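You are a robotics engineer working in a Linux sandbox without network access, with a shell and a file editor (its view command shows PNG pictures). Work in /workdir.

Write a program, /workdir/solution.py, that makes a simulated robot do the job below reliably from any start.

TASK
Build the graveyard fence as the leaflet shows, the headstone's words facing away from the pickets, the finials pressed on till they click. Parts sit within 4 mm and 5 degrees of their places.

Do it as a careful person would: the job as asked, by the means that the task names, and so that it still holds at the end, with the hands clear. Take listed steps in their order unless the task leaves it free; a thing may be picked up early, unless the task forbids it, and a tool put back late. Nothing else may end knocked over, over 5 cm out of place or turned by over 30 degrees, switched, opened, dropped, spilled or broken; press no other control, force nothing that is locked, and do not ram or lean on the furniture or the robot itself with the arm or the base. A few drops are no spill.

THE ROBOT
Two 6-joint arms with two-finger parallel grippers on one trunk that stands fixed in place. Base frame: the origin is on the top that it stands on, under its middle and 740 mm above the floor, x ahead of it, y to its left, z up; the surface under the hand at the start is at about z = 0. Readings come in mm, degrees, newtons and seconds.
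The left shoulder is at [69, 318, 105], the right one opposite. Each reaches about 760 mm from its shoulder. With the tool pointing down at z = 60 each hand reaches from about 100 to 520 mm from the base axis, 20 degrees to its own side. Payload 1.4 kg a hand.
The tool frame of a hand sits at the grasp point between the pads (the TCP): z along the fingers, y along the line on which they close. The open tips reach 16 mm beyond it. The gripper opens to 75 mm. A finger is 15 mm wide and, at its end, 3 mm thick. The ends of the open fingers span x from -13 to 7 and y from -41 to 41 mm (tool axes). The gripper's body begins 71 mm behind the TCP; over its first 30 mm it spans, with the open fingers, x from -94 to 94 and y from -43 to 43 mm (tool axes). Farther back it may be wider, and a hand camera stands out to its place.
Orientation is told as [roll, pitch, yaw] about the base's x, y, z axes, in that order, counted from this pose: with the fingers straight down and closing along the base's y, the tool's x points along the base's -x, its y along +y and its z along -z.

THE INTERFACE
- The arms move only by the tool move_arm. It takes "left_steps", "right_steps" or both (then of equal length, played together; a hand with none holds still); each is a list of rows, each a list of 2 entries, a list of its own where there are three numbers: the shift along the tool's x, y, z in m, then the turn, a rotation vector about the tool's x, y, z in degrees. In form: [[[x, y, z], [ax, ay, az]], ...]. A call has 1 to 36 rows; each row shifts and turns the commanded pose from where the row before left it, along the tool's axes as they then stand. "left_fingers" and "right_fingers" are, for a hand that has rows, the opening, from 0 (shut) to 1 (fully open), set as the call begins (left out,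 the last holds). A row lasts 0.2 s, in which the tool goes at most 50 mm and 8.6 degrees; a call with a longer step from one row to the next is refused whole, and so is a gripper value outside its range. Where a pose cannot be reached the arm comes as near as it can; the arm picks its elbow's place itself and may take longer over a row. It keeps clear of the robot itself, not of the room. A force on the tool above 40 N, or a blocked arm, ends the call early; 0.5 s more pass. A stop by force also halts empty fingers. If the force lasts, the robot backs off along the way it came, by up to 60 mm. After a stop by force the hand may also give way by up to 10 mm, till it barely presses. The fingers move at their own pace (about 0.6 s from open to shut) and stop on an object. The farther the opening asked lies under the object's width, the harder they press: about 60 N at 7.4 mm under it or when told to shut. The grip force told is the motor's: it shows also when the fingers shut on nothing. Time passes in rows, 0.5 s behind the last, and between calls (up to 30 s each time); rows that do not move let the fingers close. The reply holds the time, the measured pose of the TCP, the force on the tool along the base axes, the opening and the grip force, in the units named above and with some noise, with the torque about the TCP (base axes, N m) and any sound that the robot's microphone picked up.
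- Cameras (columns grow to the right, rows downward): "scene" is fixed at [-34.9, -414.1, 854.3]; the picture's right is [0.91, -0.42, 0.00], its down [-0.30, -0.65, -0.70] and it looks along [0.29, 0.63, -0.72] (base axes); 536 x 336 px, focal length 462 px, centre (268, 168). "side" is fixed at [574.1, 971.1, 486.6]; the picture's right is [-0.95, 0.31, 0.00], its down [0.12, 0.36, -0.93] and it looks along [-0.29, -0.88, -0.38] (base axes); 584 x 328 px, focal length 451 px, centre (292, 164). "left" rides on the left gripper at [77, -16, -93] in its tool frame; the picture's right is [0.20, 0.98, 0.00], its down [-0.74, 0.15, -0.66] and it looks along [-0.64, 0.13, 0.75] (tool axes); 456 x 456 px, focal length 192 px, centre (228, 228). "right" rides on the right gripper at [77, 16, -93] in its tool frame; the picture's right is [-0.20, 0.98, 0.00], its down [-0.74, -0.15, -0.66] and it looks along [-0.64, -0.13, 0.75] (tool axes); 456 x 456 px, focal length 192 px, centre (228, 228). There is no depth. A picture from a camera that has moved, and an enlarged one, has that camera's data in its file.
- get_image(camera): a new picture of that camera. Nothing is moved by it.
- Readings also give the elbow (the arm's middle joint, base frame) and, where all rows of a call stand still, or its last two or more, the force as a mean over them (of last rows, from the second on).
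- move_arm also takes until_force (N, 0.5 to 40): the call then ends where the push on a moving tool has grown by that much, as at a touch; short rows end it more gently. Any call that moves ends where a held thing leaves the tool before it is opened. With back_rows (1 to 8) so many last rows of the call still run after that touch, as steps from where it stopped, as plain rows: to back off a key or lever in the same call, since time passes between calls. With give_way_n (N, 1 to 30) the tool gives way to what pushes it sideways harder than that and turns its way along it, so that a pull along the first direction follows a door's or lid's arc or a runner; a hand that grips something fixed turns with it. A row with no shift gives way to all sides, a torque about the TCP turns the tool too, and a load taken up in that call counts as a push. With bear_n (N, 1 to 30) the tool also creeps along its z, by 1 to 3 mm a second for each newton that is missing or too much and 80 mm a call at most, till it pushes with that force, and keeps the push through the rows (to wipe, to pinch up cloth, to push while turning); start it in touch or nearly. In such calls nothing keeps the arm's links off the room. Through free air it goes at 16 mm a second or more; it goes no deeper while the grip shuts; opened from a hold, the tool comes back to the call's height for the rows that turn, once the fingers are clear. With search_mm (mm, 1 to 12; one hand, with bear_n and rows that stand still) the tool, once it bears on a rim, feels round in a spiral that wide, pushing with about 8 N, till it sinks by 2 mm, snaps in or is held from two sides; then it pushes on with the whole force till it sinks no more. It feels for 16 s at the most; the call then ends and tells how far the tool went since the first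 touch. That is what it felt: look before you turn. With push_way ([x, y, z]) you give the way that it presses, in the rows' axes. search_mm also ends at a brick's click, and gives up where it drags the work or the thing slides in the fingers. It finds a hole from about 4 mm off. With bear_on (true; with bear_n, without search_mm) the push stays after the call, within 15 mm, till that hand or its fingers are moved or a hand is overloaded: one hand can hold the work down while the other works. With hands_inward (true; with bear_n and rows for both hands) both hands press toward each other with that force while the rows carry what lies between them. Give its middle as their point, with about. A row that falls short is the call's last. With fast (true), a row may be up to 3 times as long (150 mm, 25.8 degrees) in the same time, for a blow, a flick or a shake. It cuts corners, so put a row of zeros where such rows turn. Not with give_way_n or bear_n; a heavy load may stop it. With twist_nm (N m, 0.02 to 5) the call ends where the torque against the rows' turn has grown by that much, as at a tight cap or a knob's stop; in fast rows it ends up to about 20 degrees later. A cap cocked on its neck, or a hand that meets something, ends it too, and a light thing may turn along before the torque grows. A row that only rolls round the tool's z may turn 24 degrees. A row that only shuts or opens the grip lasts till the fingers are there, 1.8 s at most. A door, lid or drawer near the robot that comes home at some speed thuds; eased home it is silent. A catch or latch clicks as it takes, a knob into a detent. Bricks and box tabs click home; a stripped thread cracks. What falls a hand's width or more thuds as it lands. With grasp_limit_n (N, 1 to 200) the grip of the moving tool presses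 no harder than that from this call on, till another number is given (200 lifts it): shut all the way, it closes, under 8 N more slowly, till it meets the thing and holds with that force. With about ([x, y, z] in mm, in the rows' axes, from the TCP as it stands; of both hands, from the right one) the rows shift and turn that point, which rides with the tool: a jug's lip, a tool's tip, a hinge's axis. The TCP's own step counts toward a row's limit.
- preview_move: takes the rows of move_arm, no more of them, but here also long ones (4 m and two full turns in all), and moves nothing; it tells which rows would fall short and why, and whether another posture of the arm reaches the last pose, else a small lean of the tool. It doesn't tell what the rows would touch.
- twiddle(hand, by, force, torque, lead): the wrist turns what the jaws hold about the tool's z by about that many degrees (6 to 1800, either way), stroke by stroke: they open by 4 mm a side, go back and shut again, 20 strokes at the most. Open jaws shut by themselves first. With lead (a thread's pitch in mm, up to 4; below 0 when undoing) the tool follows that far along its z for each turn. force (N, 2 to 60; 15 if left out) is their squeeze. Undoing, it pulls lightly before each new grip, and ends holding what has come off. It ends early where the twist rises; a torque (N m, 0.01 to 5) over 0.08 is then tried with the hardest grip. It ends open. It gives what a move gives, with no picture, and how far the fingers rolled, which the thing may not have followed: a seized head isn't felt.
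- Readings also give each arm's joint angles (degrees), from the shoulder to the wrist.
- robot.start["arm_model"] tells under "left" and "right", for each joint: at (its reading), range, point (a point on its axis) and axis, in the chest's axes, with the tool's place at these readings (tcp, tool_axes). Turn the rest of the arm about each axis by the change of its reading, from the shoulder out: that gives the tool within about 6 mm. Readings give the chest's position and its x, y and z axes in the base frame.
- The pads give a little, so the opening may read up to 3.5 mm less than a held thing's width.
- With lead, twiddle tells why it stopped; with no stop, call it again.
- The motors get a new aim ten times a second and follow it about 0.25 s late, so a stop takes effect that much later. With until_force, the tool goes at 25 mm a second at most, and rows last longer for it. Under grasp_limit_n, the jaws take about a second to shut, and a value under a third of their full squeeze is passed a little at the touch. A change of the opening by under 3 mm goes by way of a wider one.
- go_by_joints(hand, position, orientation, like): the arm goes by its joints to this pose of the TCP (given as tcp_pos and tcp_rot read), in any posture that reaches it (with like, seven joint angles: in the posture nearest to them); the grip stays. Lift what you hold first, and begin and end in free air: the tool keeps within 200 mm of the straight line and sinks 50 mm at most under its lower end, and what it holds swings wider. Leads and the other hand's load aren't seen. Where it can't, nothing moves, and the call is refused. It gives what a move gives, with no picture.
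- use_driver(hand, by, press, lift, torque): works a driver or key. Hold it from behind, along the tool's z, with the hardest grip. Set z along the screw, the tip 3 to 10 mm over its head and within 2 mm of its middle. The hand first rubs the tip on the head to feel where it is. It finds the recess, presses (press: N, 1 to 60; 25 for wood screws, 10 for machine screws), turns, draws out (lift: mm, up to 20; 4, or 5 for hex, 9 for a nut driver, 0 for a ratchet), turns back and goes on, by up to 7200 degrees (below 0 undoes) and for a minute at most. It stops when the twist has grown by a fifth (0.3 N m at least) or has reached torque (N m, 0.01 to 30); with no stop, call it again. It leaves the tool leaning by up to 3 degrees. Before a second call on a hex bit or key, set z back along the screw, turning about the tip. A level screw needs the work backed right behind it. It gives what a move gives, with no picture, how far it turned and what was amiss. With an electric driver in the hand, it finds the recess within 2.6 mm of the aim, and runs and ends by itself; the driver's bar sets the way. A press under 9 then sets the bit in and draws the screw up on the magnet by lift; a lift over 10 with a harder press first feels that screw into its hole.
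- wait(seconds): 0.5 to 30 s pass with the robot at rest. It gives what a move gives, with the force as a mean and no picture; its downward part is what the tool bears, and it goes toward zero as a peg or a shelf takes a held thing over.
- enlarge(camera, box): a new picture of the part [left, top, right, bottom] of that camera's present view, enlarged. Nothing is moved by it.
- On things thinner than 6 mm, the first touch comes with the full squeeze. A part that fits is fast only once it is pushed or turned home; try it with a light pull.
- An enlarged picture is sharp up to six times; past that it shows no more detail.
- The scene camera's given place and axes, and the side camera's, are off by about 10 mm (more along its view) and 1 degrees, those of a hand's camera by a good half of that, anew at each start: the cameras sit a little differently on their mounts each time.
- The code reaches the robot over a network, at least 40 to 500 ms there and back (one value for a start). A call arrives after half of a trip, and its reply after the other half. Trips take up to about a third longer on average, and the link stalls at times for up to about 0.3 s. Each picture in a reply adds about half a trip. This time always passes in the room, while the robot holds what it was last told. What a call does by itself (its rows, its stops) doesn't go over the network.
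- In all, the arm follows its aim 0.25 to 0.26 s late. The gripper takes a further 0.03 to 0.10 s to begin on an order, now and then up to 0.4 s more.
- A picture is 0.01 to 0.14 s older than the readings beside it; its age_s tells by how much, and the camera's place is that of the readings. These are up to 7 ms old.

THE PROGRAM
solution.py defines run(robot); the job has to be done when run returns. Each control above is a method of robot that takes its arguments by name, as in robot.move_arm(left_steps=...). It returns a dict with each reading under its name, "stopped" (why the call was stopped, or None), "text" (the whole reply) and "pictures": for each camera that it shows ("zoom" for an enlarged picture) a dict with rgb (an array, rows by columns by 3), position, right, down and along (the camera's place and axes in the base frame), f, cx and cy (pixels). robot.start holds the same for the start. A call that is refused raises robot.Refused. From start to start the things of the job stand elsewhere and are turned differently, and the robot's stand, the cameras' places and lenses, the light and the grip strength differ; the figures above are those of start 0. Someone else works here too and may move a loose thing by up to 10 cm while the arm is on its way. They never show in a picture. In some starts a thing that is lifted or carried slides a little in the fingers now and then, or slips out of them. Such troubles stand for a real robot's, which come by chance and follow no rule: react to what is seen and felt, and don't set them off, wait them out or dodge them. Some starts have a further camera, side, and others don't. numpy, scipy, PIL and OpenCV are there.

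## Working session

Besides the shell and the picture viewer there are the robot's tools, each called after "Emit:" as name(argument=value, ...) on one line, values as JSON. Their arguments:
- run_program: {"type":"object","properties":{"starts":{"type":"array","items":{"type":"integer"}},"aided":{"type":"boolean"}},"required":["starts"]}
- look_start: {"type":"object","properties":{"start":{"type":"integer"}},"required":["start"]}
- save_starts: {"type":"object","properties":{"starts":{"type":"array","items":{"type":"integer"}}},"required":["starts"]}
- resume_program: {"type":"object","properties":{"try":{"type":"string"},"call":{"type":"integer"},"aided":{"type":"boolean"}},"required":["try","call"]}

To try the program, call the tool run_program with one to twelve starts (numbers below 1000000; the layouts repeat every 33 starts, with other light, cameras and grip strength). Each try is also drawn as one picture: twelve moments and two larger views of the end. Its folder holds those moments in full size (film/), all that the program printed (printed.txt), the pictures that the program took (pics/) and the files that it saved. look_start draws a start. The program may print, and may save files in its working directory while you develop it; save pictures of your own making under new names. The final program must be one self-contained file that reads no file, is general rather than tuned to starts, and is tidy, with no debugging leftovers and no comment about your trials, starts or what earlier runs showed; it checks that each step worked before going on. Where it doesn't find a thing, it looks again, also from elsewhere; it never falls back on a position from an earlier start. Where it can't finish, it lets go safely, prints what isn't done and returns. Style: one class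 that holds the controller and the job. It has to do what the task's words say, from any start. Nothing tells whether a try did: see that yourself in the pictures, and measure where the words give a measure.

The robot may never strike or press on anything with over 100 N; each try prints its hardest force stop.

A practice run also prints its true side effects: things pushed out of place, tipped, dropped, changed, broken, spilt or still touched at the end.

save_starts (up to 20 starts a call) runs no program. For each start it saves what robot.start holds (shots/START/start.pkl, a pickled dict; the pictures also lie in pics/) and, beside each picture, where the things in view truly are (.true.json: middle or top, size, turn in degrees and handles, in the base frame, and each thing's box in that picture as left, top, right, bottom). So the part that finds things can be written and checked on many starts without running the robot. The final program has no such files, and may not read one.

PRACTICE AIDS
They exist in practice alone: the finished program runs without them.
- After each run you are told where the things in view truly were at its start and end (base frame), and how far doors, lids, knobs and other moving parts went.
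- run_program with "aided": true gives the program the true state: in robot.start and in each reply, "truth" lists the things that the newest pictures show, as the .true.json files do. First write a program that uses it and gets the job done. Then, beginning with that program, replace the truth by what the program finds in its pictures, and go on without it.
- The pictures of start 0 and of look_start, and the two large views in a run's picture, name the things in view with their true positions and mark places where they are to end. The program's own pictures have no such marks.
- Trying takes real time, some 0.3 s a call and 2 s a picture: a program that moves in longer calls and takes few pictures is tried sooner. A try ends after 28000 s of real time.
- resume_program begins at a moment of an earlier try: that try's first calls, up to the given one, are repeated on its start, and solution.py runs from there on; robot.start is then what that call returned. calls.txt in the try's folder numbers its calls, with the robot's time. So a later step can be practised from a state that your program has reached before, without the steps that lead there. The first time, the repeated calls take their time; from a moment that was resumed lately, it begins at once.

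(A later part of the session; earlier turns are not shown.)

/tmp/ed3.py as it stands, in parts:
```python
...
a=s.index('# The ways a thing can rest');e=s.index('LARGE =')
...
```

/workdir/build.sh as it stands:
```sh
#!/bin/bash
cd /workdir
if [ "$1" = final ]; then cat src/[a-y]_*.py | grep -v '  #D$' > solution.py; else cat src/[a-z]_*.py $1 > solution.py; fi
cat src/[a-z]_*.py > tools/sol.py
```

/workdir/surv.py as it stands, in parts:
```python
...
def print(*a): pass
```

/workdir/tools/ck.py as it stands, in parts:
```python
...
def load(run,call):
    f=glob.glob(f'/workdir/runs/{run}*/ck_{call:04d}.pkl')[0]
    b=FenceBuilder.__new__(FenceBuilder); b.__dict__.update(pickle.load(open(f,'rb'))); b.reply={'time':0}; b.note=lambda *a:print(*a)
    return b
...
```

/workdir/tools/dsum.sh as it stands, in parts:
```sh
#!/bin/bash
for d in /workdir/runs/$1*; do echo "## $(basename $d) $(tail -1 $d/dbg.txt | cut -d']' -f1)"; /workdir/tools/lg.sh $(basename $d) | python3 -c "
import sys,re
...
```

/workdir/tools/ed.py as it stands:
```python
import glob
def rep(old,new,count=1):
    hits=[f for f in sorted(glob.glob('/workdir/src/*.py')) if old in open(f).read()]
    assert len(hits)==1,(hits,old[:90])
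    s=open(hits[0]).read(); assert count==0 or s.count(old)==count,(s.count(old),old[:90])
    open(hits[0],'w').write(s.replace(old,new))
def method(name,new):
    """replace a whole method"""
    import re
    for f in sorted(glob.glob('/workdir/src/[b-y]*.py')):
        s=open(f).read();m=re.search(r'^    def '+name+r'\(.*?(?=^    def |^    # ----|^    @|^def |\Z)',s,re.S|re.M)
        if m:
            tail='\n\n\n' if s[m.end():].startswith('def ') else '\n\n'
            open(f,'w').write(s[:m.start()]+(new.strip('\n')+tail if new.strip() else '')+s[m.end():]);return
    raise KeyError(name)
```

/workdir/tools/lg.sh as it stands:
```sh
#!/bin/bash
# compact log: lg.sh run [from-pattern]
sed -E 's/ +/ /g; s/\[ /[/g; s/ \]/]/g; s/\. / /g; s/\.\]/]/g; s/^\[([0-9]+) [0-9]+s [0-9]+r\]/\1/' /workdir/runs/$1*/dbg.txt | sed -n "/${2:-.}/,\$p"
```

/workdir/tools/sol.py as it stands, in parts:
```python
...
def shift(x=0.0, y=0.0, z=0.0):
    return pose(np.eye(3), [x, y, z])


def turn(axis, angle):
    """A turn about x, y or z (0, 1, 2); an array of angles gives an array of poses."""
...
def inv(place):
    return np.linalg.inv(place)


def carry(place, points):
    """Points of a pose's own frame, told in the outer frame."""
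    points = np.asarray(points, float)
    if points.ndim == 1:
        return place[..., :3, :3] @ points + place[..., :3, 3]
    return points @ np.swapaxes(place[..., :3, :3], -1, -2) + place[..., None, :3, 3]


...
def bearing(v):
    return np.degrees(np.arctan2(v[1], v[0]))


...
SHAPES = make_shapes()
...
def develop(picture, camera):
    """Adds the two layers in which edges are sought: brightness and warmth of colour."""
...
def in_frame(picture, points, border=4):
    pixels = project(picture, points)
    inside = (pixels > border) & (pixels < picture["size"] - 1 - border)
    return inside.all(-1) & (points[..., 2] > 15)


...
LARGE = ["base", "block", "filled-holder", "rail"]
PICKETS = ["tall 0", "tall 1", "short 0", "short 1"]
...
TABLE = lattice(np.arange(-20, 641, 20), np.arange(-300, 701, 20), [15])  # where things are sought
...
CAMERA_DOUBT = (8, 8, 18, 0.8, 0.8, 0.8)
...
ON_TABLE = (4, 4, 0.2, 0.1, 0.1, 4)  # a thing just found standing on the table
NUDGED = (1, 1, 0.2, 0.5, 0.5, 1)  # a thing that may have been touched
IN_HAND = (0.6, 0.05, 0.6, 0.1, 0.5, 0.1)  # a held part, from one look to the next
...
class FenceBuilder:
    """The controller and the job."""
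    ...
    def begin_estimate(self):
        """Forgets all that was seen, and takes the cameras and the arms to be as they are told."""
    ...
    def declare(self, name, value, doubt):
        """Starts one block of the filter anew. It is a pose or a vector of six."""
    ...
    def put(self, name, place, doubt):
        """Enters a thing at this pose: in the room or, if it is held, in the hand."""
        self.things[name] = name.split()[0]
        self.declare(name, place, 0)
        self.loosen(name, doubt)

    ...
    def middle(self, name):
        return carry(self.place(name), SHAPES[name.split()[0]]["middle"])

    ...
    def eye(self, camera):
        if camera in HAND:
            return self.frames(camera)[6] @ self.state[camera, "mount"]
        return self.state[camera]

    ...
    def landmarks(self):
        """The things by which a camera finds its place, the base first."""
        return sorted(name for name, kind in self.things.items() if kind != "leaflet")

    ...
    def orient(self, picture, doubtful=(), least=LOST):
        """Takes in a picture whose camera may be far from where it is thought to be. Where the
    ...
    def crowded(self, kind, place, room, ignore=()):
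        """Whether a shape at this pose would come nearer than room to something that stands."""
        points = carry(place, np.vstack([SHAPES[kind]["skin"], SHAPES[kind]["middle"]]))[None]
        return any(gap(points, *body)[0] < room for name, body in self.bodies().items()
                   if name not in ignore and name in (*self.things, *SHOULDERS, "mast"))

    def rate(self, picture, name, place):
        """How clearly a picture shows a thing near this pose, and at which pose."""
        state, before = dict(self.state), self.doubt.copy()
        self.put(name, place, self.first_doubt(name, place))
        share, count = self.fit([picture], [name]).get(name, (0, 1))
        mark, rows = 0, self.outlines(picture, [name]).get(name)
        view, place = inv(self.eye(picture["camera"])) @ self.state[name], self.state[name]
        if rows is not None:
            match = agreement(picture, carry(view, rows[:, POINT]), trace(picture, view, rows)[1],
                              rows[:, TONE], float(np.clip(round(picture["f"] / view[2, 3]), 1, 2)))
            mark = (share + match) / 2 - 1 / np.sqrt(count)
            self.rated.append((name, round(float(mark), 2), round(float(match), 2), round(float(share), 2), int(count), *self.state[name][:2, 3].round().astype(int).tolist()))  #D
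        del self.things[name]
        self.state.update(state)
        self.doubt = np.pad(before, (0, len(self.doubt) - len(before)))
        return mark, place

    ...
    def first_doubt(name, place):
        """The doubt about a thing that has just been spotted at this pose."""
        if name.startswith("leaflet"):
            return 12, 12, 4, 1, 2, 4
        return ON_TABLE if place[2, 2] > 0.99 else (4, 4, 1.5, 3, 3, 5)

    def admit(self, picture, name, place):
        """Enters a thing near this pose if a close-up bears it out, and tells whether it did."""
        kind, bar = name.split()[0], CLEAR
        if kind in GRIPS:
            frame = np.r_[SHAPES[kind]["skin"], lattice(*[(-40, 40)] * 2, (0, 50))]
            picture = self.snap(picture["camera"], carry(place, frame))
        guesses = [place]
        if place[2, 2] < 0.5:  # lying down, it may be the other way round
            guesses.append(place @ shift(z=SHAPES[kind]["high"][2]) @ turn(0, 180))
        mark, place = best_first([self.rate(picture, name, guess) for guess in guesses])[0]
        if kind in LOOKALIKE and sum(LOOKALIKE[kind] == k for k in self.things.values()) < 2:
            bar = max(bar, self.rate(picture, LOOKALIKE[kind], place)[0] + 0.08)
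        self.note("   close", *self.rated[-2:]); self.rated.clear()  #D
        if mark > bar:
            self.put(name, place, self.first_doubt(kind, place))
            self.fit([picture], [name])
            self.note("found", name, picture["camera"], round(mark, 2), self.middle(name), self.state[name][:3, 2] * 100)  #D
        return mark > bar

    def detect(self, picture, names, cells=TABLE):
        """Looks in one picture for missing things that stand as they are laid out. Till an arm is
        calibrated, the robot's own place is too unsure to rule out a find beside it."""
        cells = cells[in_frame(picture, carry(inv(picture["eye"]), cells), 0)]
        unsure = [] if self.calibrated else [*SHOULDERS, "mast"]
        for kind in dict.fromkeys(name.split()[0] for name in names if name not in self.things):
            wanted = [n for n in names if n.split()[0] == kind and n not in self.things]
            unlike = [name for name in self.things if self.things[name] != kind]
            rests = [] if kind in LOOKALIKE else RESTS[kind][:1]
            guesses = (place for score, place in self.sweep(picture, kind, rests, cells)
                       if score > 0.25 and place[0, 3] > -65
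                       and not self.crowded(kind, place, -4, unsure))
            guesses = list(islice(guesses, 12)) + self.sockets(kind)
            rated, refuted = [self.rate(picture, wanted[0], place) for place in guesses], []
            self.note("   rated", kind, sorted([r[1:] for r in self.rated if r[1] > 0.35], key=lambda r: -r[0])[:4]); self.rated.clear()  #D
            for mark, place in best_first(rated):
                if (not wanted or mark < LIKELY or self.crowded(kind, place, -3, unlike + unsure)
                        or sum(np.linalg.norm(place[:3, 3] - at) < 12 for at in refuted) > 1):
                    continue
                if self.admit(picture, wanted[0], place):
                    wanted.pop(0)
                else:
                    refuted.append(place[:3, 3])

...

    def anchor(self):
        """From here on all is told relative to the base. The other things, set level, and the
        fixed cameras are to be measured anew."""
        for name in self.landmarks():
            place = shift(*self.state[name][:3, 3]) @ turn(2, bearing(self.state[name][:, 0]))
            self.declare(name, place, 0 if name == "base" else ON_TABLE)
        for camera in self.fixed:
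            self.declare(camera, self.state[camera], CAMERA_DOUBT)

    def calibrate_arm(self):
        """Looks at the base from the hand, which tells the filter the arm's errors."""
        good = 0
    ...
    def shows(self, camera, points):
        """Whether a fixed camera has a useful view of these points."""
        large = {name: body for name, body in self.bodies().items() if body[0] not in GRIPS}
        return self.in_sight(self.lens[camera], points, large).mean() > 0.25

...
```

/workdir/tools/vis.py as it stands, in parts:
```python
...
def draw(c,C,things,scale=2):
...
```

View /workdir/v/m.png

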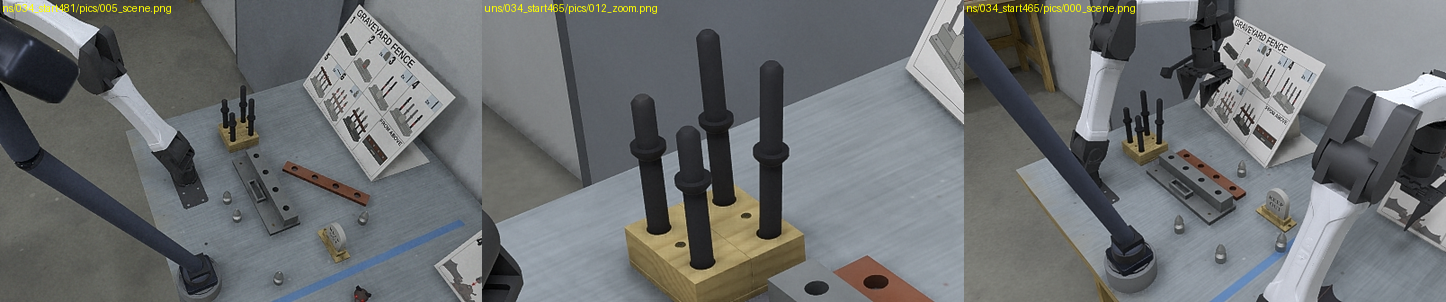

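```bash
cd /workdir && cat > /tmp/e5.py <<'EOF'
import sys; sys.path.insert(0,'/workdir/tools')
from ed import *
rep('''                       and not self.crowded(kind, place, -4, unsure))
''','''                       and not self.crowded(kind, place, -4, unsure)
                       and self.shows(picture["camera"], carry(place, SHAPES[kind]["skin"])))
''')
rep('''"""Whether a fixed camera has a useful view of these points."""''','''"""Whether a camera has a useful view of these points."""''')
rep('''        return ON_TABLE if place[2, 2] > 0.99 else (4, 4, 1.5, 3, 3, 5)
''','''        return FALLEN if place[2, 2] < 0.99 else IN_SOCKET if name in PICKETS else ON_TABLE
''')
rep('''NUDGED = (1, 1,''','''IN_SOCKET = (4, 4, 0.3, 2.5, 2.5, 1)  # a picket just found standing, perhaps with a lean
FALLEN = (4, 4, 1.5, 3, 3, 5)  # a part just found lying
NUDGED = (1, 1,''')
rep('''self.put(name, place, self.first_doubt(kind, place))''','''self.put(name, place, self.first_doubt(name, place))''')
rep('''        return FALLEN if place[2, 2] < 0.99 else IN_SOCKET if name in PICKETS else ON_TABLE
''','''        if place[2, 2] < 0.99:
            return FALLEN
        return IN_SOCKET if name.startswith(("tall", "short")) else ON_TABLE
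''')
method('anchor','''    def anchor(self):
        """From here on all is told relative to the base, which is set level. The other things and
        the fixed cameras are to be measured anew."""
        for name in self.landmarks():
            place = self.state[name]
            if name not in PICKETS:
                place = shift(*place[:3, 3]) @ turn(2, bearing(place[:, 0]))
            self.put(name, place, np.multiply(self.first_doubt(name, place), name != "base"))
        for camera in self.fixed:
            self.declare(camera, self.state[camera], CAMERA_DOUBT)
''')
EOF
python3 /tmp/e5.py; ./build.sh; tools/lg.sh 034_start471 | awk '$1>=32 && $1<=150' | grep -E "grasp|^[0-9]+ inhand|line|lower" | cut -c1-130 | head -34; cat tools/t16.py | head -30
```

```text
46 grasp stone [332 -67.3 6.2 0.3 0.4 0.9] err [-0 -0.5 -1.3 0.2 0.1 -0] [48.8 31.7 78.6 49.6 69 -32.5]
52 inhand [-1.9 -0.3 1 -0.3 -0.3 0.9] 13.2
55 line 8.7 [-2.2 2.2 31.8 0.2 0.9 0.1] inhand [-1.9 -0.2 2 -0.3 -0.8 0.8]
63 line 2.5 [-1.6 1.8 18.5 0.6 0.6 0.2] inhand [-1.6 -0.2 1.1 -0.1 -0.6 0.7]
67 line 1.1 [-1.1 0.1 19 0 0.1 -0.1] inhand [-1.6 -0.2 1 -0 -0.7 0.6]
69 lower 2.5 [1 -0.3 10.2 -0.3 -0.4 0.4] [0.5, 0.8, 0.3] 13.2
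71 line 3.9 [-3.3 1.3 16.5 0.1 0.7 0.4] inhand [-1.7 -0.2 2 -0.1 -1.1 0.6]
77 line 1.7 [-1.2 0.4 20.4 0.2 0.2 -0.1] inhand [-1.6 -0.2 0.9 0 -0.8 0.6]
83 line 1.4 [-1.3 -0.1 19 -0.1 0.1 -0.1] inhand [-1.6 -0.2 0.9 0.1 -0.8 0.5]
87 line 2.1 [-2.1 -0.6 18.6 -0.1 0.3 0] inhand [-1.6 -0.2 0.8 0.1 -0.8 0.5]
95 lower 2.5 [0.9 -1.1 14.9 -0.9 -0.8 0.2] [-0.1, 0.6, 9.3] 13.2
97 line 3.6 [-3.5 -0.4 17.6 -0.9 -0.1 0.1] inhand [-1.6 -0.1 1.8 0.1 -1.2 0.6]
103 line 2.4 [-1.7 1.5 19.2 0.5 0.3 -0] inhand [-1.5 -0.2 1 0.1 -0.9 0.6]
109 line 1.1 [-0.9 -0.3 19.1 -0.1 -0.1 -0.1] inhand [-1.6 -0.2 0.9 0.2 -0.8 0.6]
111 lower 2.5 [0.3 -0.9 14.9 -0.7 -0.5 0.2] [-1.6, 0.6, 9.3] 13.2
113 line 4.2 [-3.7 -1.8 18.5 -0.8 0.1 0.2] inhand [-1.6 -0.1 1.9 0.1 -1.2 0.6]
119 line 1.8 [-1.3 0.2 20.5 0.2 -0.1 -0.1] inhand [-1.6 -0.1 1 0.1 -0.9 0.5]
127 line 2.7 [-2.5 0.3 17.7 0.3 0.4 -0.2] inhand [-1.5 -0.2 0.8 0.2 -0.8 0.5]
133 line 2.2 [-2.1 -0.3 19 -0 0 -0.2] inhand [-1.6 -0.2 0.9 0.2 -0.8 0.6]
143 lower 2.5 [0.6 -1.1 4.8 -0.3 -0.1 -0.2] [1.1, -1.3, 0.8] 13.2
145 lower -4 [1.2 -0.7 1 -0.5 -0.3 -0.1] [-1.1, 0.7, 1.9] 13.2
import re,glob,collections,sys
D=collections.defaultdict(list)
for f in sorted(sum((glob.glob(f'../runs/{r}*/dbg.txt') for r in sys.argv[1:]),[])):
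    for l in open(f):
        m=re.search(r'===== (\w+)',l)
        if m: kind=m[1]
        m=re.search(r'line [\d.]+ \[(.*?)\]',l)
        if m: last=m[1].split()
        m=re.search(r'lower (2.5|21|56|3) \[(.*?)\]',l)
        if m:
            v=m[2].split(); D[kind].append((float(v[2])-float(m[1])<6,f.split('/')[2][9:],last[:2],v[:2]))
for k,v in D.items():
    print(k,sum(x[0] for x in v),'/',len(v),' '.join(f"{s}:{a[0]},{a[1]}" for ok,s,a,b in v if not ok))
```

```bash
cd /workdir && nproc; cat runs/034_start465/pics/012_zoom.json | head -c 600; echo; ls runs/034_start465/; head -12 runs/034_start465/calls.txt | cut -c1-150; cat surv.py | head -30
```

```text
2
{"position": [-243.7, -503.9, 682.0], "right": [0.7427, -0.6697, 0.0], "down": [-0.3892, -0.4316, -0.8138], "along": [0.545, 0.6044, -0.5812], "f": 1779.9, "cx": 516.7, "cy": 293.3, "age_s": 0.057}
calls.txt
ck_0046.pkl
ck_0087.pkl
ck_0143.pkl
ck_0185.pkl
ck_0223.pkl
ck_0267.pkl
ck_0307.pkl
ck_0353.pkl
ck_0417.pkl
ck_0463.pkl
ck_0500.pkl
ck_0539.pkl
dbg.txt
film
film.png
ov
pics
printed.txt
solution.py
1 8.2 s move_arm
2 9.2 s move_arm
3 17.3 s move_arm
4 20.1 s move_arm
5 20.8 s get_image
6 31.9 s enlarge
7 33.1 s get_image
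8 33.8 s enlarge
9 34.5 s enlarge
10 35.2 s enlarge
11 35.9 s enlarge
12 36.6 s enlarge


def _work(self):
    self.note("SURVEY", {n: untwist(inv(self.state["base"]) @ self.state[n]).round().astype(int).tolist() for n in self.things if n.split()[0] not in ("tall", "short")})
    self.change_hand("right"); self.change_hand("left")
FenceBuilder.work = _work
def print(*a): pass
```

```bash
cd /workdir && cat > tools/t35.py <<'EOF'
"""offline replay of the first part of the survey (scene camera) on saved runs"""
from ck import *
import json,sys
from PIL import Image
def pic(f):
    p=json.load(open(f[:-4]+'.json')); p['rgb']=np.array(Image.open(f).convert('RGB')); return p
seen=set()
ds=sorted(sum((glob.glob(f'/workdir/runs/{r}*') for r in sys.argv[2:]),[]))
for k,d in enumerate(ds):
    if k%2!=int(sys.argv[1]) and sys.argv[1] in '01' or not glob.glob(d+'/ck_*'): continue
    b=FenceBuilder.__new__(FenceBuilder); b.__dict__.update(pickle.load(open(sorted(glob.glob(d+'/ck_*'))[0],'rb'))); b.reply={'time':0}
    log=[]; b.note=lambda *a:log.append(a); b.show=lambda *a:0
    b.lens={c:develop(pic(f'{d}/pics/000_{c}.png'),c) for c in b.lens}; b.seats={}; b.held=None
    b.begin_estimate(); b.joints=dict(b.parking)
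    P=dict(develop(pic(sorted(glob.glob(d+'/pics/*_scene.png'))[1]),'scene'),eye=b.eye('scene'))
    b.snap=lambda *a:P
    b.detect(P,LARGE)
    if 'block' in b.things:
        top=b.middle('block')+[0,0,150]
        for f in sorted(glob.glob(d+'/pics/*_zoom.png'))[:9]:
            p=json.load(open(f[:-4]+'.json'))
            if np.allclose(p['position'],P['position']):
                Z=dict(develop(pic(f),'scene'),eye=b.eye('scene'))
                if in_frame(Z,carry(inv(Z['eye']),[top,b.middle('block')]),15).all():
                    P=Z; b.orient(P); b.detect(P,PICKETS,TABLE[:0]); break
    marks={a[1]:a[3] for a in log if a[0]=='found'}
    rel=lambda n: carry(inv(b.state['base']),b.middle(n))[:2].round().astype(int).tolist() if n in b.things and 'base' in b.things else None
    bad=rel('block') is None or np.abs(np.subtract(rel('block'),[-6,205])).max()>12
    kinds=[(n[0],rel(n)[0]>-6) for n in PICKETS if rel(n)]
    bad|=any((k=='t')!=r for k,r in kinds)
    leans=[round(float(np.degrees(np.arccos(b.state[n][2,2]))),1) for n in PICKETS if n in b.things]
    if bad or len(leans)<4 or max(leans)>1.6 or min(marks.values())<0.66: print(d[-12:],'BAD' if bad else '',rel('block'),leans,{n:float(m) for n,m in marks.items() if m<0.7},flush=True)
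    else: print('.',end='',flush=True)
EOF
(tools/py t35.py 0 022 024 027 033 034 > /tmp/a.txt 2>&1 & tools/py t35.py 1 022 024 027 033 034 > /tmp/b.txt 2>&1; wait); cat /tmp/a.txt; echo; cat /tmp/b.txt
```

```text
..022_start212  [-6, 205] [0.4, 0.4, 0.4, 0.5] {'base': 0.68, 'filled-holder': 0.64}
022_start216  [-6, 205] [0.3, 0.3, 1.3, 3.6] {}
....027_start355 BAD None [0.5, 0.2, 0.6, 0.1] {'short 1': 0.65}
.....033_start443  [-6, 205] [0.4, 0.5] {'base': 0.63, 'filled-holder': 0.68, 'short 0': 0.66}
033_start447  [-6, 205] [0.3, 0.1, 0.1] {'rail': 0.69}
.034_start465  [-6, 205] [4.4, 0.5, 0.1, 0.2] {}
.034_start474  [-6, 206] [0.3, 1.3, 0.2] {}
...
...022_start221  [-6, 205] [0.6, 0.4, 0.2, 0.4] {'short 1': 0.64}
..024_start355 BAD None [0.4, 0.2, 0.1] {}
027_start164  [-6, 205] [0.8, 0.8, 0.4] {}
.027_start410 BAD None [0.3, 0.2, 0.4] {'filled-holder': 0.63, 'rail': 0.69}
..033_start436  [-6, 205] [0.1, 0.1, 0.2] {'short 0': 0.66}
....034_start468  [-5, 205] [0.2, 0.2, 0.1] {'block': 0.69, 'short 0': 0.69}
....
```

```bash
cd /workdir && for r in 027_start355 027_start410; do tools/lg.sh $r | grep -E "rated base|found base" | cut -c1-160; done; tools/lg.sh 022_start216 | grep -E "found (tall|short)|grasp (tall|short)" | cut -c1-110; cat >> tools/t35.py <<'EOF'
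    if os.environ.get('V'): print([a for a in log if a[0]=='found']); cv2.imwrite('/workdir/v/m.png',b.draw(P)[...,::-1])
EOF
V=1 tools/py t35.py 2 022_start216 | cut -c1-900
```

```text
4 rated base [(0.42, 0.41, 0.62, 109, 535, 79), (0.37, 0.48, 0.44, 133, 274, 128), (0.36, 0.59, 0.33, 102, 510, -152)]
6 rated base [(0.81, 0.78, 0.96, 289, 239, 123), (0.57, 0.55, 0.72, 253, 239, 123), (0.44, 0.49, 0.51, 278, 198, 119)]
6 found base side 0.81 [223.1 123.1 22.1] [-0 -0.3 100]
4 rated base [(0.37, 0.32, 0.57, 185, 459, 527), (0.37, 0.34, 0.54, 190, 479, 502), (0.37, 0.38, 0.51, 171, 218, 460), (0.36, 0.43, 0.52, 79, 744, -357)]
6 rated base []
7 rated base []
8 rated base []
9 rated base [(0.78, 0.75, 0.9, 537, 252, 335)]
9 found base scene 0.78 [236.8 334.8 22] [0 -0.1 100]
8 found tall 0 scene 0.79 [269.2 503.3 88.6] [0 0.1 100]
9 found tall 1 scene 0.77 [269.1 559.5 88.5] [0 0 100]
10 found short 0 scene 0.68 [212.9 503 73.5] [-0 0.2 100]
11 found short 1 scene 0.63 [212.9 559.1 73.5] [0 0 100]
126 grasp tall 0 [268.6 504.7 6.4 0.1 -0 -0.9] err [-0.9 -0.2 0.5 0.1 -0.1 -0.1] [-33 -12.5 118.4 48.1 112.7 3
169 grasp tall 1 [268.3 560.9 6.3 -0.3 0.4 -4.9] err [0.1 -1.1 1.3 -0 0.1 -0] [-49.3 -7.3 114.8 40.2 85.4 -9.2
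209 grasp short 0 [213.2 505 6.2 -0.4 0.4 2.9] err [-0.9 -0.3 1 0.3 0 0] [-49.7 -34.6 136.7 35.2 88.7 -2.9]
248 grasp short 1 [213 561.5 6 -0.3 0.2 -1.1] err [0.8 0.1 -1.2 -0.5 -0.3 -0.8] [-54.9 -16.2 121.8 41.1 93.3 2
022_start216  [-6, 205] [0.3, 0.3, 1.3, 3.6] {}
[('found', 'base', 'scene', np.float64(0.7), array([231.4, 325.3,  22. ]), array([  0.1,  -0. , 100. ])), ('found', 'block', 'scene', np.float64(0.77), array([240.2, 531. ,  16.9]), array([ -0. ,   0.1, 100. ])), ('found', 'filled-holder', 'scene', np.float64(0.76), array([321.6, 122.2,  41. ]), array([  0.1,  -0. , 100. ])), ('found', 'tall 0', 'scene', np.float64(0.78), array([268.8, 502.8,  88.4]), array([  0.2,  -0.3, 100. ])), ('found', 'tall 1', 'scene', np.float64(0.76), array([268.7, 558.9,  88.4]), array([  0.3,  -0.4, 100. ])), ('found', 'short 0', 'scene', np.float64(0.7), array([212.7, 502. ,  73.5]), array([ -0.7,   2.1, 100. ])), ('found', 'short 1', 'scene', np.float64(0.72), array([211.7, 559.8,  73.3]), array([ 2.7, -5.6, 99.8]))]
```

View /workdir/v/m.png

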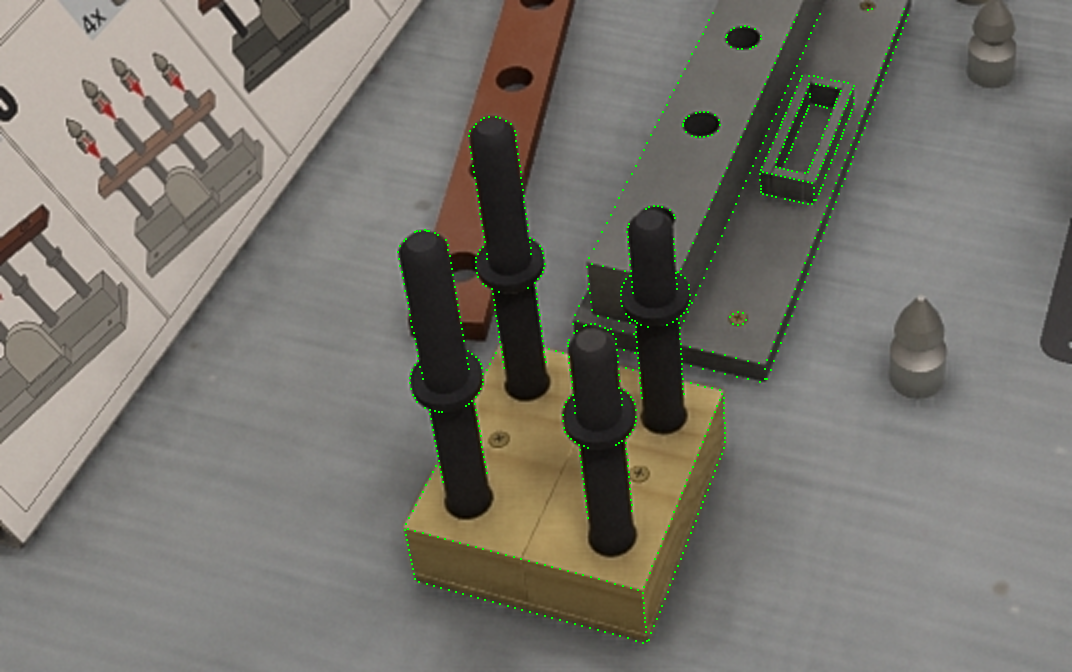

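```bash
cd /workdir && sed -i 's/^IN_SOCKET = (4, 4, 0.3, 2.5, 2.5, 1)/IN_SOCKET = (2, 2, 0.3, 2, 2, 1)/' src/b_state.py && ./build.sh && tools/py t35.py 2 022_start216 034_start465 034_start481 022_start221
```

```text
022_start216  [-6, 205] [0.3, 0.3, 0.5, 3.4] {}
022_start221  [-6, 205] [0.6, 0.4, 0.2, 0.5] {'short 1': 0.64}
034_start465  [-6, 205] [4.4, 0.5, 0.2, 0.2] {}
.
```

Emit:
run_program(starts=[465,481,486,487,488,489,490,491,492,493,494,500])

```text
start 465: the program ran to its end; ended at 775 s after 448 calls; force stops 0; side effects: none; picture: runs/035_start465/film.png
truly, at the start (base frame, mm): short picket middle [222.0, 353.0, 74.0], turned -90.0 degrees; tall picket middle [278.0, 353.0, 89.0], turned -90.0 degrees; tall picket middle [281.0, 292.0, 89.0], turned -81.0 degrees; short picket middle [222.0, 297.0, 74.0], turned -90.0 degrees; fence cross rail middle [317.0, 134.0, 6.0], turned -90.0 degrees; small headstone middle [330.0, -85.0, 44.0], turned -90.0 degrees; finial middle [381.0, 77.0, 24.0], turned -90.0 degrees; finial middle [140.0, 28.0, 24.0], turned 91.0 degrees; finial middle [154.0, -92.0, 24.0], turned 55.0 degrees; finial middle [269.0, -152.0, 24.0], turned -82.0 degrees; bat head middle [312.0, -223.0, 25.0], turned -150.0 degrees; fence leaflet middle [585.0, 236.0, 133.0], turned -103.0 degrees; right bat wing middle [234.0, -277.0, 8.0], turned 180.0 degrees; bat body middle [257.0, -435.0, 42.0], turned 180.0 degrees; bat leaflet middle [614.0, -435.0, 133.0], turned -90.0 degrees
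truly, at the end (base frame, mm): short picket middle [256.0, 210.0, 80.0], turned -163.0 degrees; tall picket middle [256.0, 150.0, 95.0], turned -151.0 degrees; tall picket middle [256.0, 90.0, 95.0], turned -138.0 degrees; short picket middle [256.0, 30.0, 80.0], turned -123.0 degrees; fence cross rail middle [257.0, 119.0, 116.0], turned -90.0 degrees; small headstone middle [216.0, 120.0, 50.0], turned -89.0 degrees; finial middle [256.0, 150.0, 187.0], turned -47.0 degrees; finial middle [256.0, 210.0, 157.0], turned 133.0 degrees; finial middle [256.0, 90.0, 187.0], turned 91.0 degrees; finial middle [256.0, 30.0, 157.0], turned -67.0 degrees
The fence is built.

start 481: the program ran to its end; ended at 1004 s after 508 calls; force stops 0; side effects: none; picture: runs/035_start481/film.png
truly, at the start (base frame, mm): short picket middle [222.0, 403.0, 74.0], turned -90.0 degrees; tall picket middle [278.0, 403.0, 89.0], turned -90.0 degrees; tall picket middle [278.0, 347.0, 89.0], turned -90.0 degrees; short picket middle [222.0, 347.0, 74.0], turned -90.0 degrees; fence cross rail middle [402.0, 129.0, 6.0], turned 128.0 degrees; small headstone middle [330.0, -35.0, 44.0], turned -90.0 degrees; finial middle [138.0, 181.0, 24.0], turned 18.0 degrees; finial middle [431.0, -8.0, 24.0], turned -118.0 degrees; finial middle [142.0, 122.0, 24.0], turned 115.0 degrees; finial middle [167.0, -64.0, 24.0], turned -171.0 degrees; bat head middle [312.0, -173.0, 25.0], turned -150.0 degrees; bat body middle [257.0, -385.0, 42.0], turned -180.0 degrees; right bat wing middle [234.0, -226.0, 8.0], turned 180.0 degrees; bat leaflet middle [614.0, -385.0, 133.0], turned -90.0 degrees
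truly, at the end (base frame, mm): short picket middle [256.0, 260.0, 80.0], turned 161.0 degrees; tall picket middle [256.0, 200.0, 95.0], turned -137.0 degrees; tall picket middle [256.0, 140.0, 95.0], turned -150.0 degrees; short picket middle [256.0, 80.0, 80.0], turned -179.0 degrees; fence cross rail middle [257.0, 169.0, 116.0], turned 90.0 degrees; small headstone middle [216.0, 170.0, 50.0], turned -89.0 degrees; finial middle [256.0, 200.0, 187.0], turned -20.0 degrees; finial middle [256.0, 260.0, 157.0], turned -73.0 degrees; finial middle [256.0, 140.0, 187.0], turned 176.0 degrees; finial middle [256.0, 80.0, 157.0], turned -139.0 degrees; bat body middle [257.0, -385.0, 42.0], turned -180.0 degrees
Setback: rail is not where it was
Setback: finial 1 is not where it was
The fence is built.

start 486: the program ran to its end; ended at 870 s after 517 calls; force stops 0; side effects: none; picture: runs/035_start486/film.png
truly, at the start (base frame, mm): short picket middle [222.0, 353.0, 74.0], turned -90.0 degrees; tall picket middle [278.0, 353.0, 89.0], turned -90.0 degrees; tall picket middle [278.0, 297.0, 89.0], turned -82.0 degrees; short picket middle [222.0, 297.0, 74.0], turned -90.0 degrees; fence cross rail middle [429.0, 122.0, 6.0], turned -106.0 degrees; small headstone middle [330.0, -85.0, 44.0], turned -90.0 degrees; finial middle [306.0, 147.0, 24.0], turned -95.0 degrees; finial middle [402.0, -149.0, 24.0], turned 30.0 degrees; finial middle [153.0, -23.0, 24.0], turned -179.0 degrees; finial middle [461.0, -46.0, 24.0], turned -12.0 degrees; bat head middle [312.0, -223.0, 25.0], turned -150.0 degrees; right bat wing middle [234.0, -277.0, 8.0], turned 180.0 degrees; bat body middle [257.0, -435.0, 42.0], turned 180.0 degrees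; bat leaflet middle [614.0, -435.0, 133.0], turned -90.0 degrees; fence leaflet middle [612.0, 96.0, 133.0], turned -94.0 degrees
truly, at the end (base frame, mm): short picket middle [256.0, 210.0, 80.0], turned -163.0 degrees; tall picket middle [256.0, 150.0, 95.0], turned -153.0 degrees; tall picket middle [256.0, 90.0, 95.0], turned -142.0 degrees; short picket middle [256.0, 30.0, 80.0], turned -170.0 degrees; fence cross rail middle [257.0, 119.0, 116.0], turned -90.0 degrees; small headstone middle [216.0, 120.0, 50.0], turned -90.0 degrees; finial middle [256.0, 150.0, 187.0], turned -108.0 degrees; finial middle [256.0, 210.0, 157.0], turned 64.0 degrees; finial middle [256.0, 30.0, 157.0], turned 179.0 degrees; finial middle [256.0, 90.0, 187.0], turned -72.0 degrees; bat body middle [257.0, -435.0, 42.0], turned 180.0 degrees
The fence is built.

start 487: the program ran to its end; ended at 759 s after 494 calls; force stops 0; side effects: none; picture: runs/035_start487/film.png
truly, at the start (base frame, mm): short picket middle [222.0, 353.0, 74.0], turned -90.0 degrees; tall picket middle [278.0, 353.0, 89.0], turned -90.0 degrees; tall picket middle [278.0, 297.0, 89.0], turned -81.0 degrees; short picket middle [222.0, 297.0, 74.0], turned -90.0 degrees; fence cross rail middle [326.0, 124.0, 6.0], turned -90.0 degrees; small headstone middle [330.0, -85.0, 44.0], turned -90.0 degrees; finial middle [385.0, 255.0, 24.0], turned 9.0 degrees; finial middle [180.0, -67.0, 24.0], turned -120.0 degrees; finial middle [57.0, 75.0, 24.0], turned 102.0 degrees; finial middle [157.0, 63.0, 24.0], turned -51.0 degrees; bat head middle [312.0, -223.0, 25.0], turned -150.0 degrees; right bat wing middle [234.0, -277.0, 8.0], turned 180.0 degrees; fence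 leaflet middle [579.0, 180.0, 133.0], turned -85.0 degrees; bat body middle [257.0, -435.0, 42.0], turned 180.0 degrees; bat leaflet middle [614.0, -435.0, 133.0], turned -90.0 degrees
truly, at the end (base frame, mm): short picket middle [256.0, 210.0, 80.0], turned -151.0 degrees; tall picket middle [256.0, 150.0, 95.0], turned -131.0 degrees; tall picket middle [256.0, 90.0, 95.0], turned -142.0 degrees; short picket middle [256.0, 30.0, 80.0], turned -164.0 degrees; fence cross rail middle [256.0, 119.0, 116.0], turned -90.0 degrees; small headstone middle [216.0, 120.0, 50.0], turned -90.0 degrees; finial middle [256.0, 150.0, 187.0], turned -19.0 degrees; finial middle [256.0, 30.0, 157.0], turned -105.0 degrees; finial middle [256.0, 90.0, 187.0], turned 171.0 degrees; finial middle [256.0, 210.0, 157.0], turned -47.0 degrees; bat body middle [257.0, -435.0, 42.0], turned 180.0 degrees; bat leaflet middle [614.0, -435.0, 133.0], turned -90.0 degrees
The fence is built.

start 488: the program ran to its end; ended at 843 s after 589 calls; force stops 0; side effects: none; picture: runs/035_start488/film.png
truly, at the start (base frame, mm): short picket middle [222.0, 353.0, 74.0], turned -90.0 degrees; tall picket middle [278.0, 353.0, 89.0], turned -90.0 degrees; tall picket middle [278.0, 297.0, 89.0], turned -81.0 degrees; short picket middle [222.0, 297.0, 74.0], turned -90.0 degrees; fence cross rail middle [377.0, 102.0, 6.0], turned -47.0 degrees; small headstone middle [330.0, -85.0, 44.0], turned -90.0 degrees; finial middle [482.0, -96.0, 24.0], turned -170.0 degrees; finial middle [370.0, -157.0, 24.0], turned 168.0 degrees; finial middle [62.0, -96.0, 24.0], turned 0.0 degrees; finial middle [165.0, 98.0, 24.0], turned -16.0 degrees; bat head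 middle [312.0, -223.0, 25.0], turned -150.0 degrees; fence leaflet middle [592.0, 206.0, 133.0], turned -91.0 degrees; right bat wing middle [234.0, -277.0, 8.0], turned 180.0 degrees; bat body middle [257.0, -435.0, 42.0], turned 180.0 degrees; bat leaflet middle [614.0, -435.0, 133.0], turned -90.0 degrees
truly, at the end (base frame, mm): short picket middle [256.0, 210.0, 80.0], turned -165.0 degrees; tall picket middle [256.0, 150.0, 95.0], turned -148.0 degrees; tall picket middle [256.0, 90.0, 95.0], turned -140.0 degrees; short picket middle [256.0, 30.0, 80.0], turned -160.0 degrees; fence cross rail middle [255.0, 120.0, 116.0], turned -90.0 degrees; small headstone middle [216.0, 120.0, 50.0], turned -90.0 degrees; finial middle [256.0, 90.0, 187.0], turned -168.0 degrees; finial middle [256.0, 210.0, 157.0], turned -149.0 degrees; finial middle [256.0, 30.0, 157.0], turned 106.0 degrees; finial middle [256.0, 150.0, 187.0], turned -19.0 degrees; bat body middle [257.0, -435.0, 42.0], turned 180.0 degrees
The fence is built.

start 489: the program ran to its end; ended at 714 s after 434 calls; force stops 0; side effects: none; picture: runs/035_start489/film.png
truly, at the start (base frame, mm): short picket middle [222.0, 453.0, 74.0], turned -90.0 degrees; tall picket middle [278.0, 453.0, 89.0], turned -90.0 degrees; tall picket middle [278.0, 397.0, 89.0], turned -90.0 degrees; short picket middle [222.0, 397.0, 74.0], turned -90.0 degrees; fence cross rail middle [353.0, 410.0, 6.0], turned -88.0 degrees; small headstone middle [330.0, 15.0, 44.0], turned -90.0 degrees; finial middle [156.0, 187.0, 24.0], turned 61.0 degrees; finial middle [123.0, 26.0, 24.0], turned -115.0 degrees; finial middle [326.0, 250.0, 24.0], turned 49.0 degrees; finial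 middle [394.0, -76.0, 24.0], turned 102.0 degrees; bat body middle [257.0, -335.0, 42.0], turned -180.0 degrees; bat leaflet middle [614.0, -335.0, 133.0], turned -90.0 degrees; bat head middle [312.0, -123.0, 25.0], turned -150.0 degrees; right bat wing middle [234.0, -176.0, 8.0], turned 180.0 degrees
truly, at the end (base frame, mm): short picket middle [256.0, 310.0, 80.0], turned -135.0 degrees; tall picket middle [256.0, 250.0, 95.0], turned -152.0 degrees; tall picket middle [256.0, 190.0, 95.0], turned -168.0 degrees; short picket middle [256.0, 130.0, 80.0], turned 174.0 degrees; fence cross rail middle [256.0, 219.0, 116.0], turned 90.0 degrees; small headstone middle [216.0, 220.0, 50.0], turned -89.0 degrees; finial middle [256.0, 250.0, 187.0], turned 31.0 degrees; finial middle [256.0, 130.0, 157.0], turned -89.0 degrees; finial middle [256.0, 190.0, 187.0], turned 119.0 degrees; finial middle [256.0, 310.0, 157.0], turned 147.0 degrees
The fence is built.

start 490: the program ran to its end; ended at 945 s after 504 calls; force stops 0; side effects: none; picture: runs/035_start490/film.png
truly, at the start (base frame, mm): short picket middle [222.0, 353.0, 74.0], turned -90.0 degrees; tall picket middle [278.0, 353.0, 89.0], turned -90.0 degrees; tall picket middle [278.0, 297.0, 89.0], turned -80.0 degrees; short picket middle [222.0, 297.0, 74.0], turned -90.0 degrees; fence cross rail middle [412.0, 33.0, 6.0], turned -97.0 degrees; small headstone middle [330.0, -85.0, 44.0], turned -90.0 degrees; finial middle [128.0, 183.0, 24.0], turned -57.0 degrees; finial middle [80.0, 145.0, 24.0], turned -165.0 degrees; finial middle [175.0, 81.0, 24.0], turned 61.0 degrees; finial middle [189.0, -127.0, 24.0], turned 130.0 degrees; bat head middle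 [312.0, -223.0, 25.0], turned -150.0 degrees; right bat wing middle [234.0, -277.0, 8.0], turned 180.0 degrees; bat body middle [257.0, -435.0, 42.0], turned 180.0 degrees; fence leaflet middle [578.0, 146.0, 133.0], turned -95.0 degrees; bat leaflet middle [614.0, -435.0, 133.0], turned -90.0 degrees
truly, at the end (base frame, mm): short picket middle [256.0, 210.0, 80.0], turned -167.0 degrees; tall picket middle [256.0, 150.0, 95.0], turned -135.0 degrees; tall picket middle [256.0, 90.0, 95.0], turned -141.0 degrees; short picket middle [256.0, 30.0, 80.0], turned -149.0 degrees; fence cross rail middle [257.0, 120.0, 116.0], turned -90.0 degrees; small headstone middle [216.0, 120.0, 50.0], turned -90.0 degrees; finial middle [256.0, 210.0, 157.0], turned -69.0 degrees; finial middle [256.0, 90.0, 187.0], turned -150.0 degrees; finial middle [256.0, 150.0, 187.0], turned 28.0 degrees; finial middle [256.0, 30.0, 157.0], turned 145.0 degrees
The fence is built.

start 491: the program ran to its end; ended at 634 s after 446 calls; force stops 0; side effects: none; picture: runs/035_start491/film.png
truly, at the start (base frame, mm): short picket middle [222.0, 453.0, 74.0], turned -90.0 degrees; tall picket middle [278.0, 453.0, 89.0], turned -90.0 degrees; tall picket middle [278.0, 397.0, 89.0], turned -90.0 degrees; short picket middle [222.0, 397.0, 74.0], turned -90.0 degrees; fence cross rail middle [325.0, 237.0, 6.0], turned -88.0 degrees; small headstone middle [330.0, 15.0, 44.0], turned -90.0 degrees; finial middle [413.0, 66.0, 24.0], turned -175.0 degrees; finial middle [401.0, 298.0, 24.0], turned 28.0 degrees; finial middle [146.0, 170.0, 24.0], turned -136.0 degrees; finial middle [168.0, 72.0, 24.0], turned 92.0 degrees; bat body middle [257.0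, -335.0, 42.0], turned -180.0 degrees; bat leaflet middle [614.0, -335.0, 133.0], turned -90.0 degrees; bat head middle [312.0, -123.0, 25.0], turned -150.0 degrees; right bat wing middle [234.0, -176.0, 8.0], turned 180.0 degrees
truly, at the end (base frame, mm): short picket middle [256.0, 310.0, 80.0], turned -167.0 degrees; tall picket middle [256.0, 250.0, 95.0], turned -121.0 degrees; tall picket middle [256.0, 190.0, 95.0], turned -151.0 degrees; short picket middle [256.0, 130.0, 80.0], turned 163.0 degrees; fence cross rail middle [257.0, 219.0, 116.0], turned -90.0 degrees; small headstone middle [216.0, 220.0, 50.0], turned -90.0 degrees; finial middle [256.0, 250.0, 187.0], turned -128.0 degrees; finial middle [256.0, 190.0, 187.0], turned 29.0 degrees; finial middle [256.0, 130.0, 157.0], turned -63.0 degrees; finial middle [256.0, 310.0, 157.0], turned -151.0 degrees
The fence is built.

start 492: the program ran to its end; ended at 648 s after 451 calls; force stops 0; side effects: none; picture: runs/035_start492/film.png
truly, at the start (base frame, mm): short picket middle [222.0, 403.0, 74.0], turned -90.0 degrees; tall picket middle [278.0, 403.0, 89.0], turned -90.0 degrees; tall picket middle [278.0, 347.0, 89.0], turned -90.0 degrees; short picket middle [222.0, 347.0, 74.0], turned -90.0 degrees; fence cross rail middle [330.0, 170.0, 6.0], turned -90.0 degrees; small headstone middle [330.0, -35.0, 44.0], turned -90.0 degrees; finial middle [436.0, -4.0, 24.0], turned 87.0 degrees; finial middle [174.0, 10.0, 24.0], turned 131.0 degrees; finial middle [385.0, 195.0, 24.0], turned -165.0 degrees; finial middle [114.0, 33.0, 24.0], turned -113.0 degrees; bat head middle [312.0, -173.0, 25.0], turned -150.0 degrees; bat body middle [257.0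, -385.0, 42.0], turned -180.0 degrees; right bat wing middle [234.0, -226.0, 8.0], turned 180.0 degrees; bat leaflet middle [614.0, -385.0, 133.0], turned -90.0 degrees
truly, at the end (base frame, mm): short picket middle [256.0, 260.0, 80.0], turned -120.0 degrees; tall picket middle [256.0, 200.0, 95.0], turned -149.0 degrees; tall picket middle [256.0, 140.0, 95.0], turned -150.0 degrees; short picket middle [256.0, 80.0, 80.0], turned -177.0 degrees; fence cross rail middle [256.0, 170.0, 116.0], turned -90.0 degrees; small headstone middle [216.0, 170.0, 50.0], turned -90.0 degrees; finial middle [256.0, 140.0, 187.0], turned 74.0 degrees; finial middle [256.0, 260.0, 157.0], turned -167.0 degrees; finial middle [256.0, 200.0, 187.0], turned -116.0 degrees; finial middle [256.0, 80.0, 157.0], turned -88.0 degrees; bat body middle [257.0, -385.0, 42.0], turned -180.0 degrees
The fence is built.

start 493: the program ran to its end; ended at 852 s after 556 calls; force stops 0; side effects: none; picture: runs/035_start493/film.png
truly, at the start (base frame, mm): short picket middle [222.0, 453.0, 74.0], turned -90.0 degrees; tall picket middle [278.0, 453.0, 89.0], turned -90.0 degrees; tall picket middle [278.0, 397.0, 89.0], turned -90.0 degrees; short picket middle [222.0, 397.0, 74.0], turned -90.0 degrees; fence cross rail middle [339.0, 230.0, 6.0], turned -99.0 degrees; small headstone middle [330.0, 15.0, 44.0], turned -90.0 degrees; finial middle [423.0, 118.0, 24.0], turned 83.0 degrees; finial middle [427.0, -15.0, 24.0], turned 37.0 degrees; finial middle [24.0, 169.0, 24.0], turned 52.0 degrees; finial middle [90.0, 155.0, 24.0], turned -101.0 degrees; bat body middle [257.0, -335.0, 42.0], turned -180.0 degrees; bat leaflet middle [614.0,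 -335.0, 133.0], turned -90.0 degrees; bat head middle [312.0, -123.0, 25.0], turned -150.0 degrees; right bat wing middle [234.0, -176.0, 8.0], turned 180.0 degrees
truly, at the end (base frame, mm): short picket middle [256.0, 310.0, 80.0], turned -136.0 degrees; tall picket middle [256.0, 250.0, 95.0], turned -135.0 degrees; tall picket middle [256.0, 190.0, 95.0], turned -139.0 degrees; short picket middle [256.0, 130.0, 80.0], turned -166.0 degrees; fence cross rail middle [256.0, 220.0, 116.0], turned 90.0 degrees; small headstone middle [216.0, 220.0, 50.0], turned -90.0 degrees; finial middle [256.0, 190.0, 187.0], turned 44.0 degrees; finial middle [256.0, 130.0, 157.0], turned 34.0 degrees; finial middle [256.0, 250.0, 187.0], turned 168.0 degrees; finial middle [256.0, 310.0, 157.0], turned -51.0 degrees
The fence is built.

start 494: the program ran to its end; ended at 754 s after 445 calls; force stops 0; side effects: none; picture: runs/035_start494/film.png
truly, at the start (base frame, mm): short picket middle [222.0, 353.0, 74.0], turned -90.0 degrees; tall picket middle [278.0, 353.0, 89.0], turned -90.0 degrees; tall picket middle [278.0, 298.0, 89.0], turned -81.0 degrees; short picket middle [222.0, 297.0, 74.0], turned -90.0 degrees; fence cross rail middle [382.0, 270.0, 6.0], turned 113.0 degrees; small headstone middle [330.0, -85.0, 44.0], turned -90.0 degrees; finial middle [78.0, 145.0, 24.0], turned 48.0 degrees; finial middle [139.0, 69.0, 24.0], turned 64.0 degrees; finial middle [174.0, -118.0, 24.0], turned 147.0 degrees; finial middle [413.0, -53.0, 24.0], turned -28.0 degrees; bat head middle [312.0, -223.0, 25.0], turned -150.0 degrees; right bat wing middle [234.0, -277.0, 8.0], turned 180.0 degrees; fence leaflet middle [608.0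, 216.0, 133.0], turned -83.0 degrees; bat body middle [257.0, -435.0, 42.0], turned 180.0 degrees; bat leaflet middle [614.0, -435.0, 133.0], turned -90.0 degrees
truly, at the end (base frame, mm): short picket middle [256.0, 210.0, 80.0], turned -166.0 degrees; tall picket middle [256.0, 150.0, 95.0], turned -152.0 degrees; tall picket middle [256.0, 90.0, 95.0], turned -144.0 degrees; short picket middle [256.0, 30.0, 80.0], turned -178.0 degrees; fence cross rail middle [256.0, 119.0, 116.0], turned 90.0 degrees; small headstone middle [216.0, 120.0, 50.0], turned -90.0 degrees; finial middle [256.0, 90.0, 187.0], turned 42.0 degrees; finial middle [256.0, 150.0, 187.0], turned 61.0 degrees; finial middle [256.0, 30.0, 157.0], turned 176.0 degrees; finial middle [256.0, 210.0, 157.0], turned -11.0 degrees; bat body middle [257.0, -435.0, 42.0], turned 180.0 degrees; bat leaflet middle [614.0, -435.0, 133.0], turned -90.0 degrees
Setback: finial 1 is not held well
The fence is built.

start 500: the program ran to its end; ended at 679 s after 481 calls; force stops 0; side effects: none; picture: runs/035_start500/film.png
truly, at the start (base frame, mm): short picket middle [222.0, 453.0, 74.0], turned -90.0 degrees; tall picket middle [278.0, 453.0, 89.0], turned -90.0 degrees; tall picket middle [278.0, 397.0, 89.0], turned -90.0 degrees; short picket middle [222.0, 397.0, 74.0], turned -90.0 degrees; fence cross rail middle [398.0, 358.0, 6.0], turned 96.0 degrees; small headstone middle [330.0, 15.0, 44.0], turned -90.0 degrees; finial middle [541.0, 64.0, 24.0], turned 0.0 degrees; finial middle [132.0, 43.0, 24.0], turned 30.0 degrees; finial middle [321.0, 260.0, 24.0], turned 99.0 degrees; finial middle [130.0, 187.0, 24.0], turned -141.0 degrees; bat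 body middle [257.0, -335.0, 42.0], turned -180.0 degrees; bat leaflet middle [614.0, -335.0, 133.0], turned -90.0 degrees; bat head middle [312.0, -123.0, 25.0], turned -150.0 degrees; right bat wing middle [234.0, -176.0, 8.0], turned 180.0 degrees
truly, at the end (base frame, mm): short picket middle [256.0, 310.0, 80.0], turned -151.0 degrees; tall picket middle [256.0, 250.0, 95.0], turned -122.0 degrees; tall picket middle [256.0, 190.0, 95.0], turned -154.0 degrees; short picket middle [256.0, 130.0, 80.0], turned 179.0 degrees; fence cross rail middle [257.0, 219.0, 116.0], turned 90.0 degrees; small headstone middle [216.0, 220.0, 50.0], turned -90.0 degrees; finial middle [256.0, 250.0, 187.0], turned -60.0 degrees; finial middle [256.0, 310.0, 157.0], turned 101.0 degrees; finial middle [256.0, 190.0, 187.0], turned 163.0 degrees; finial middle [256.0, 130.0, 157.0], turned -174.0 degrees
The fence is built.
```

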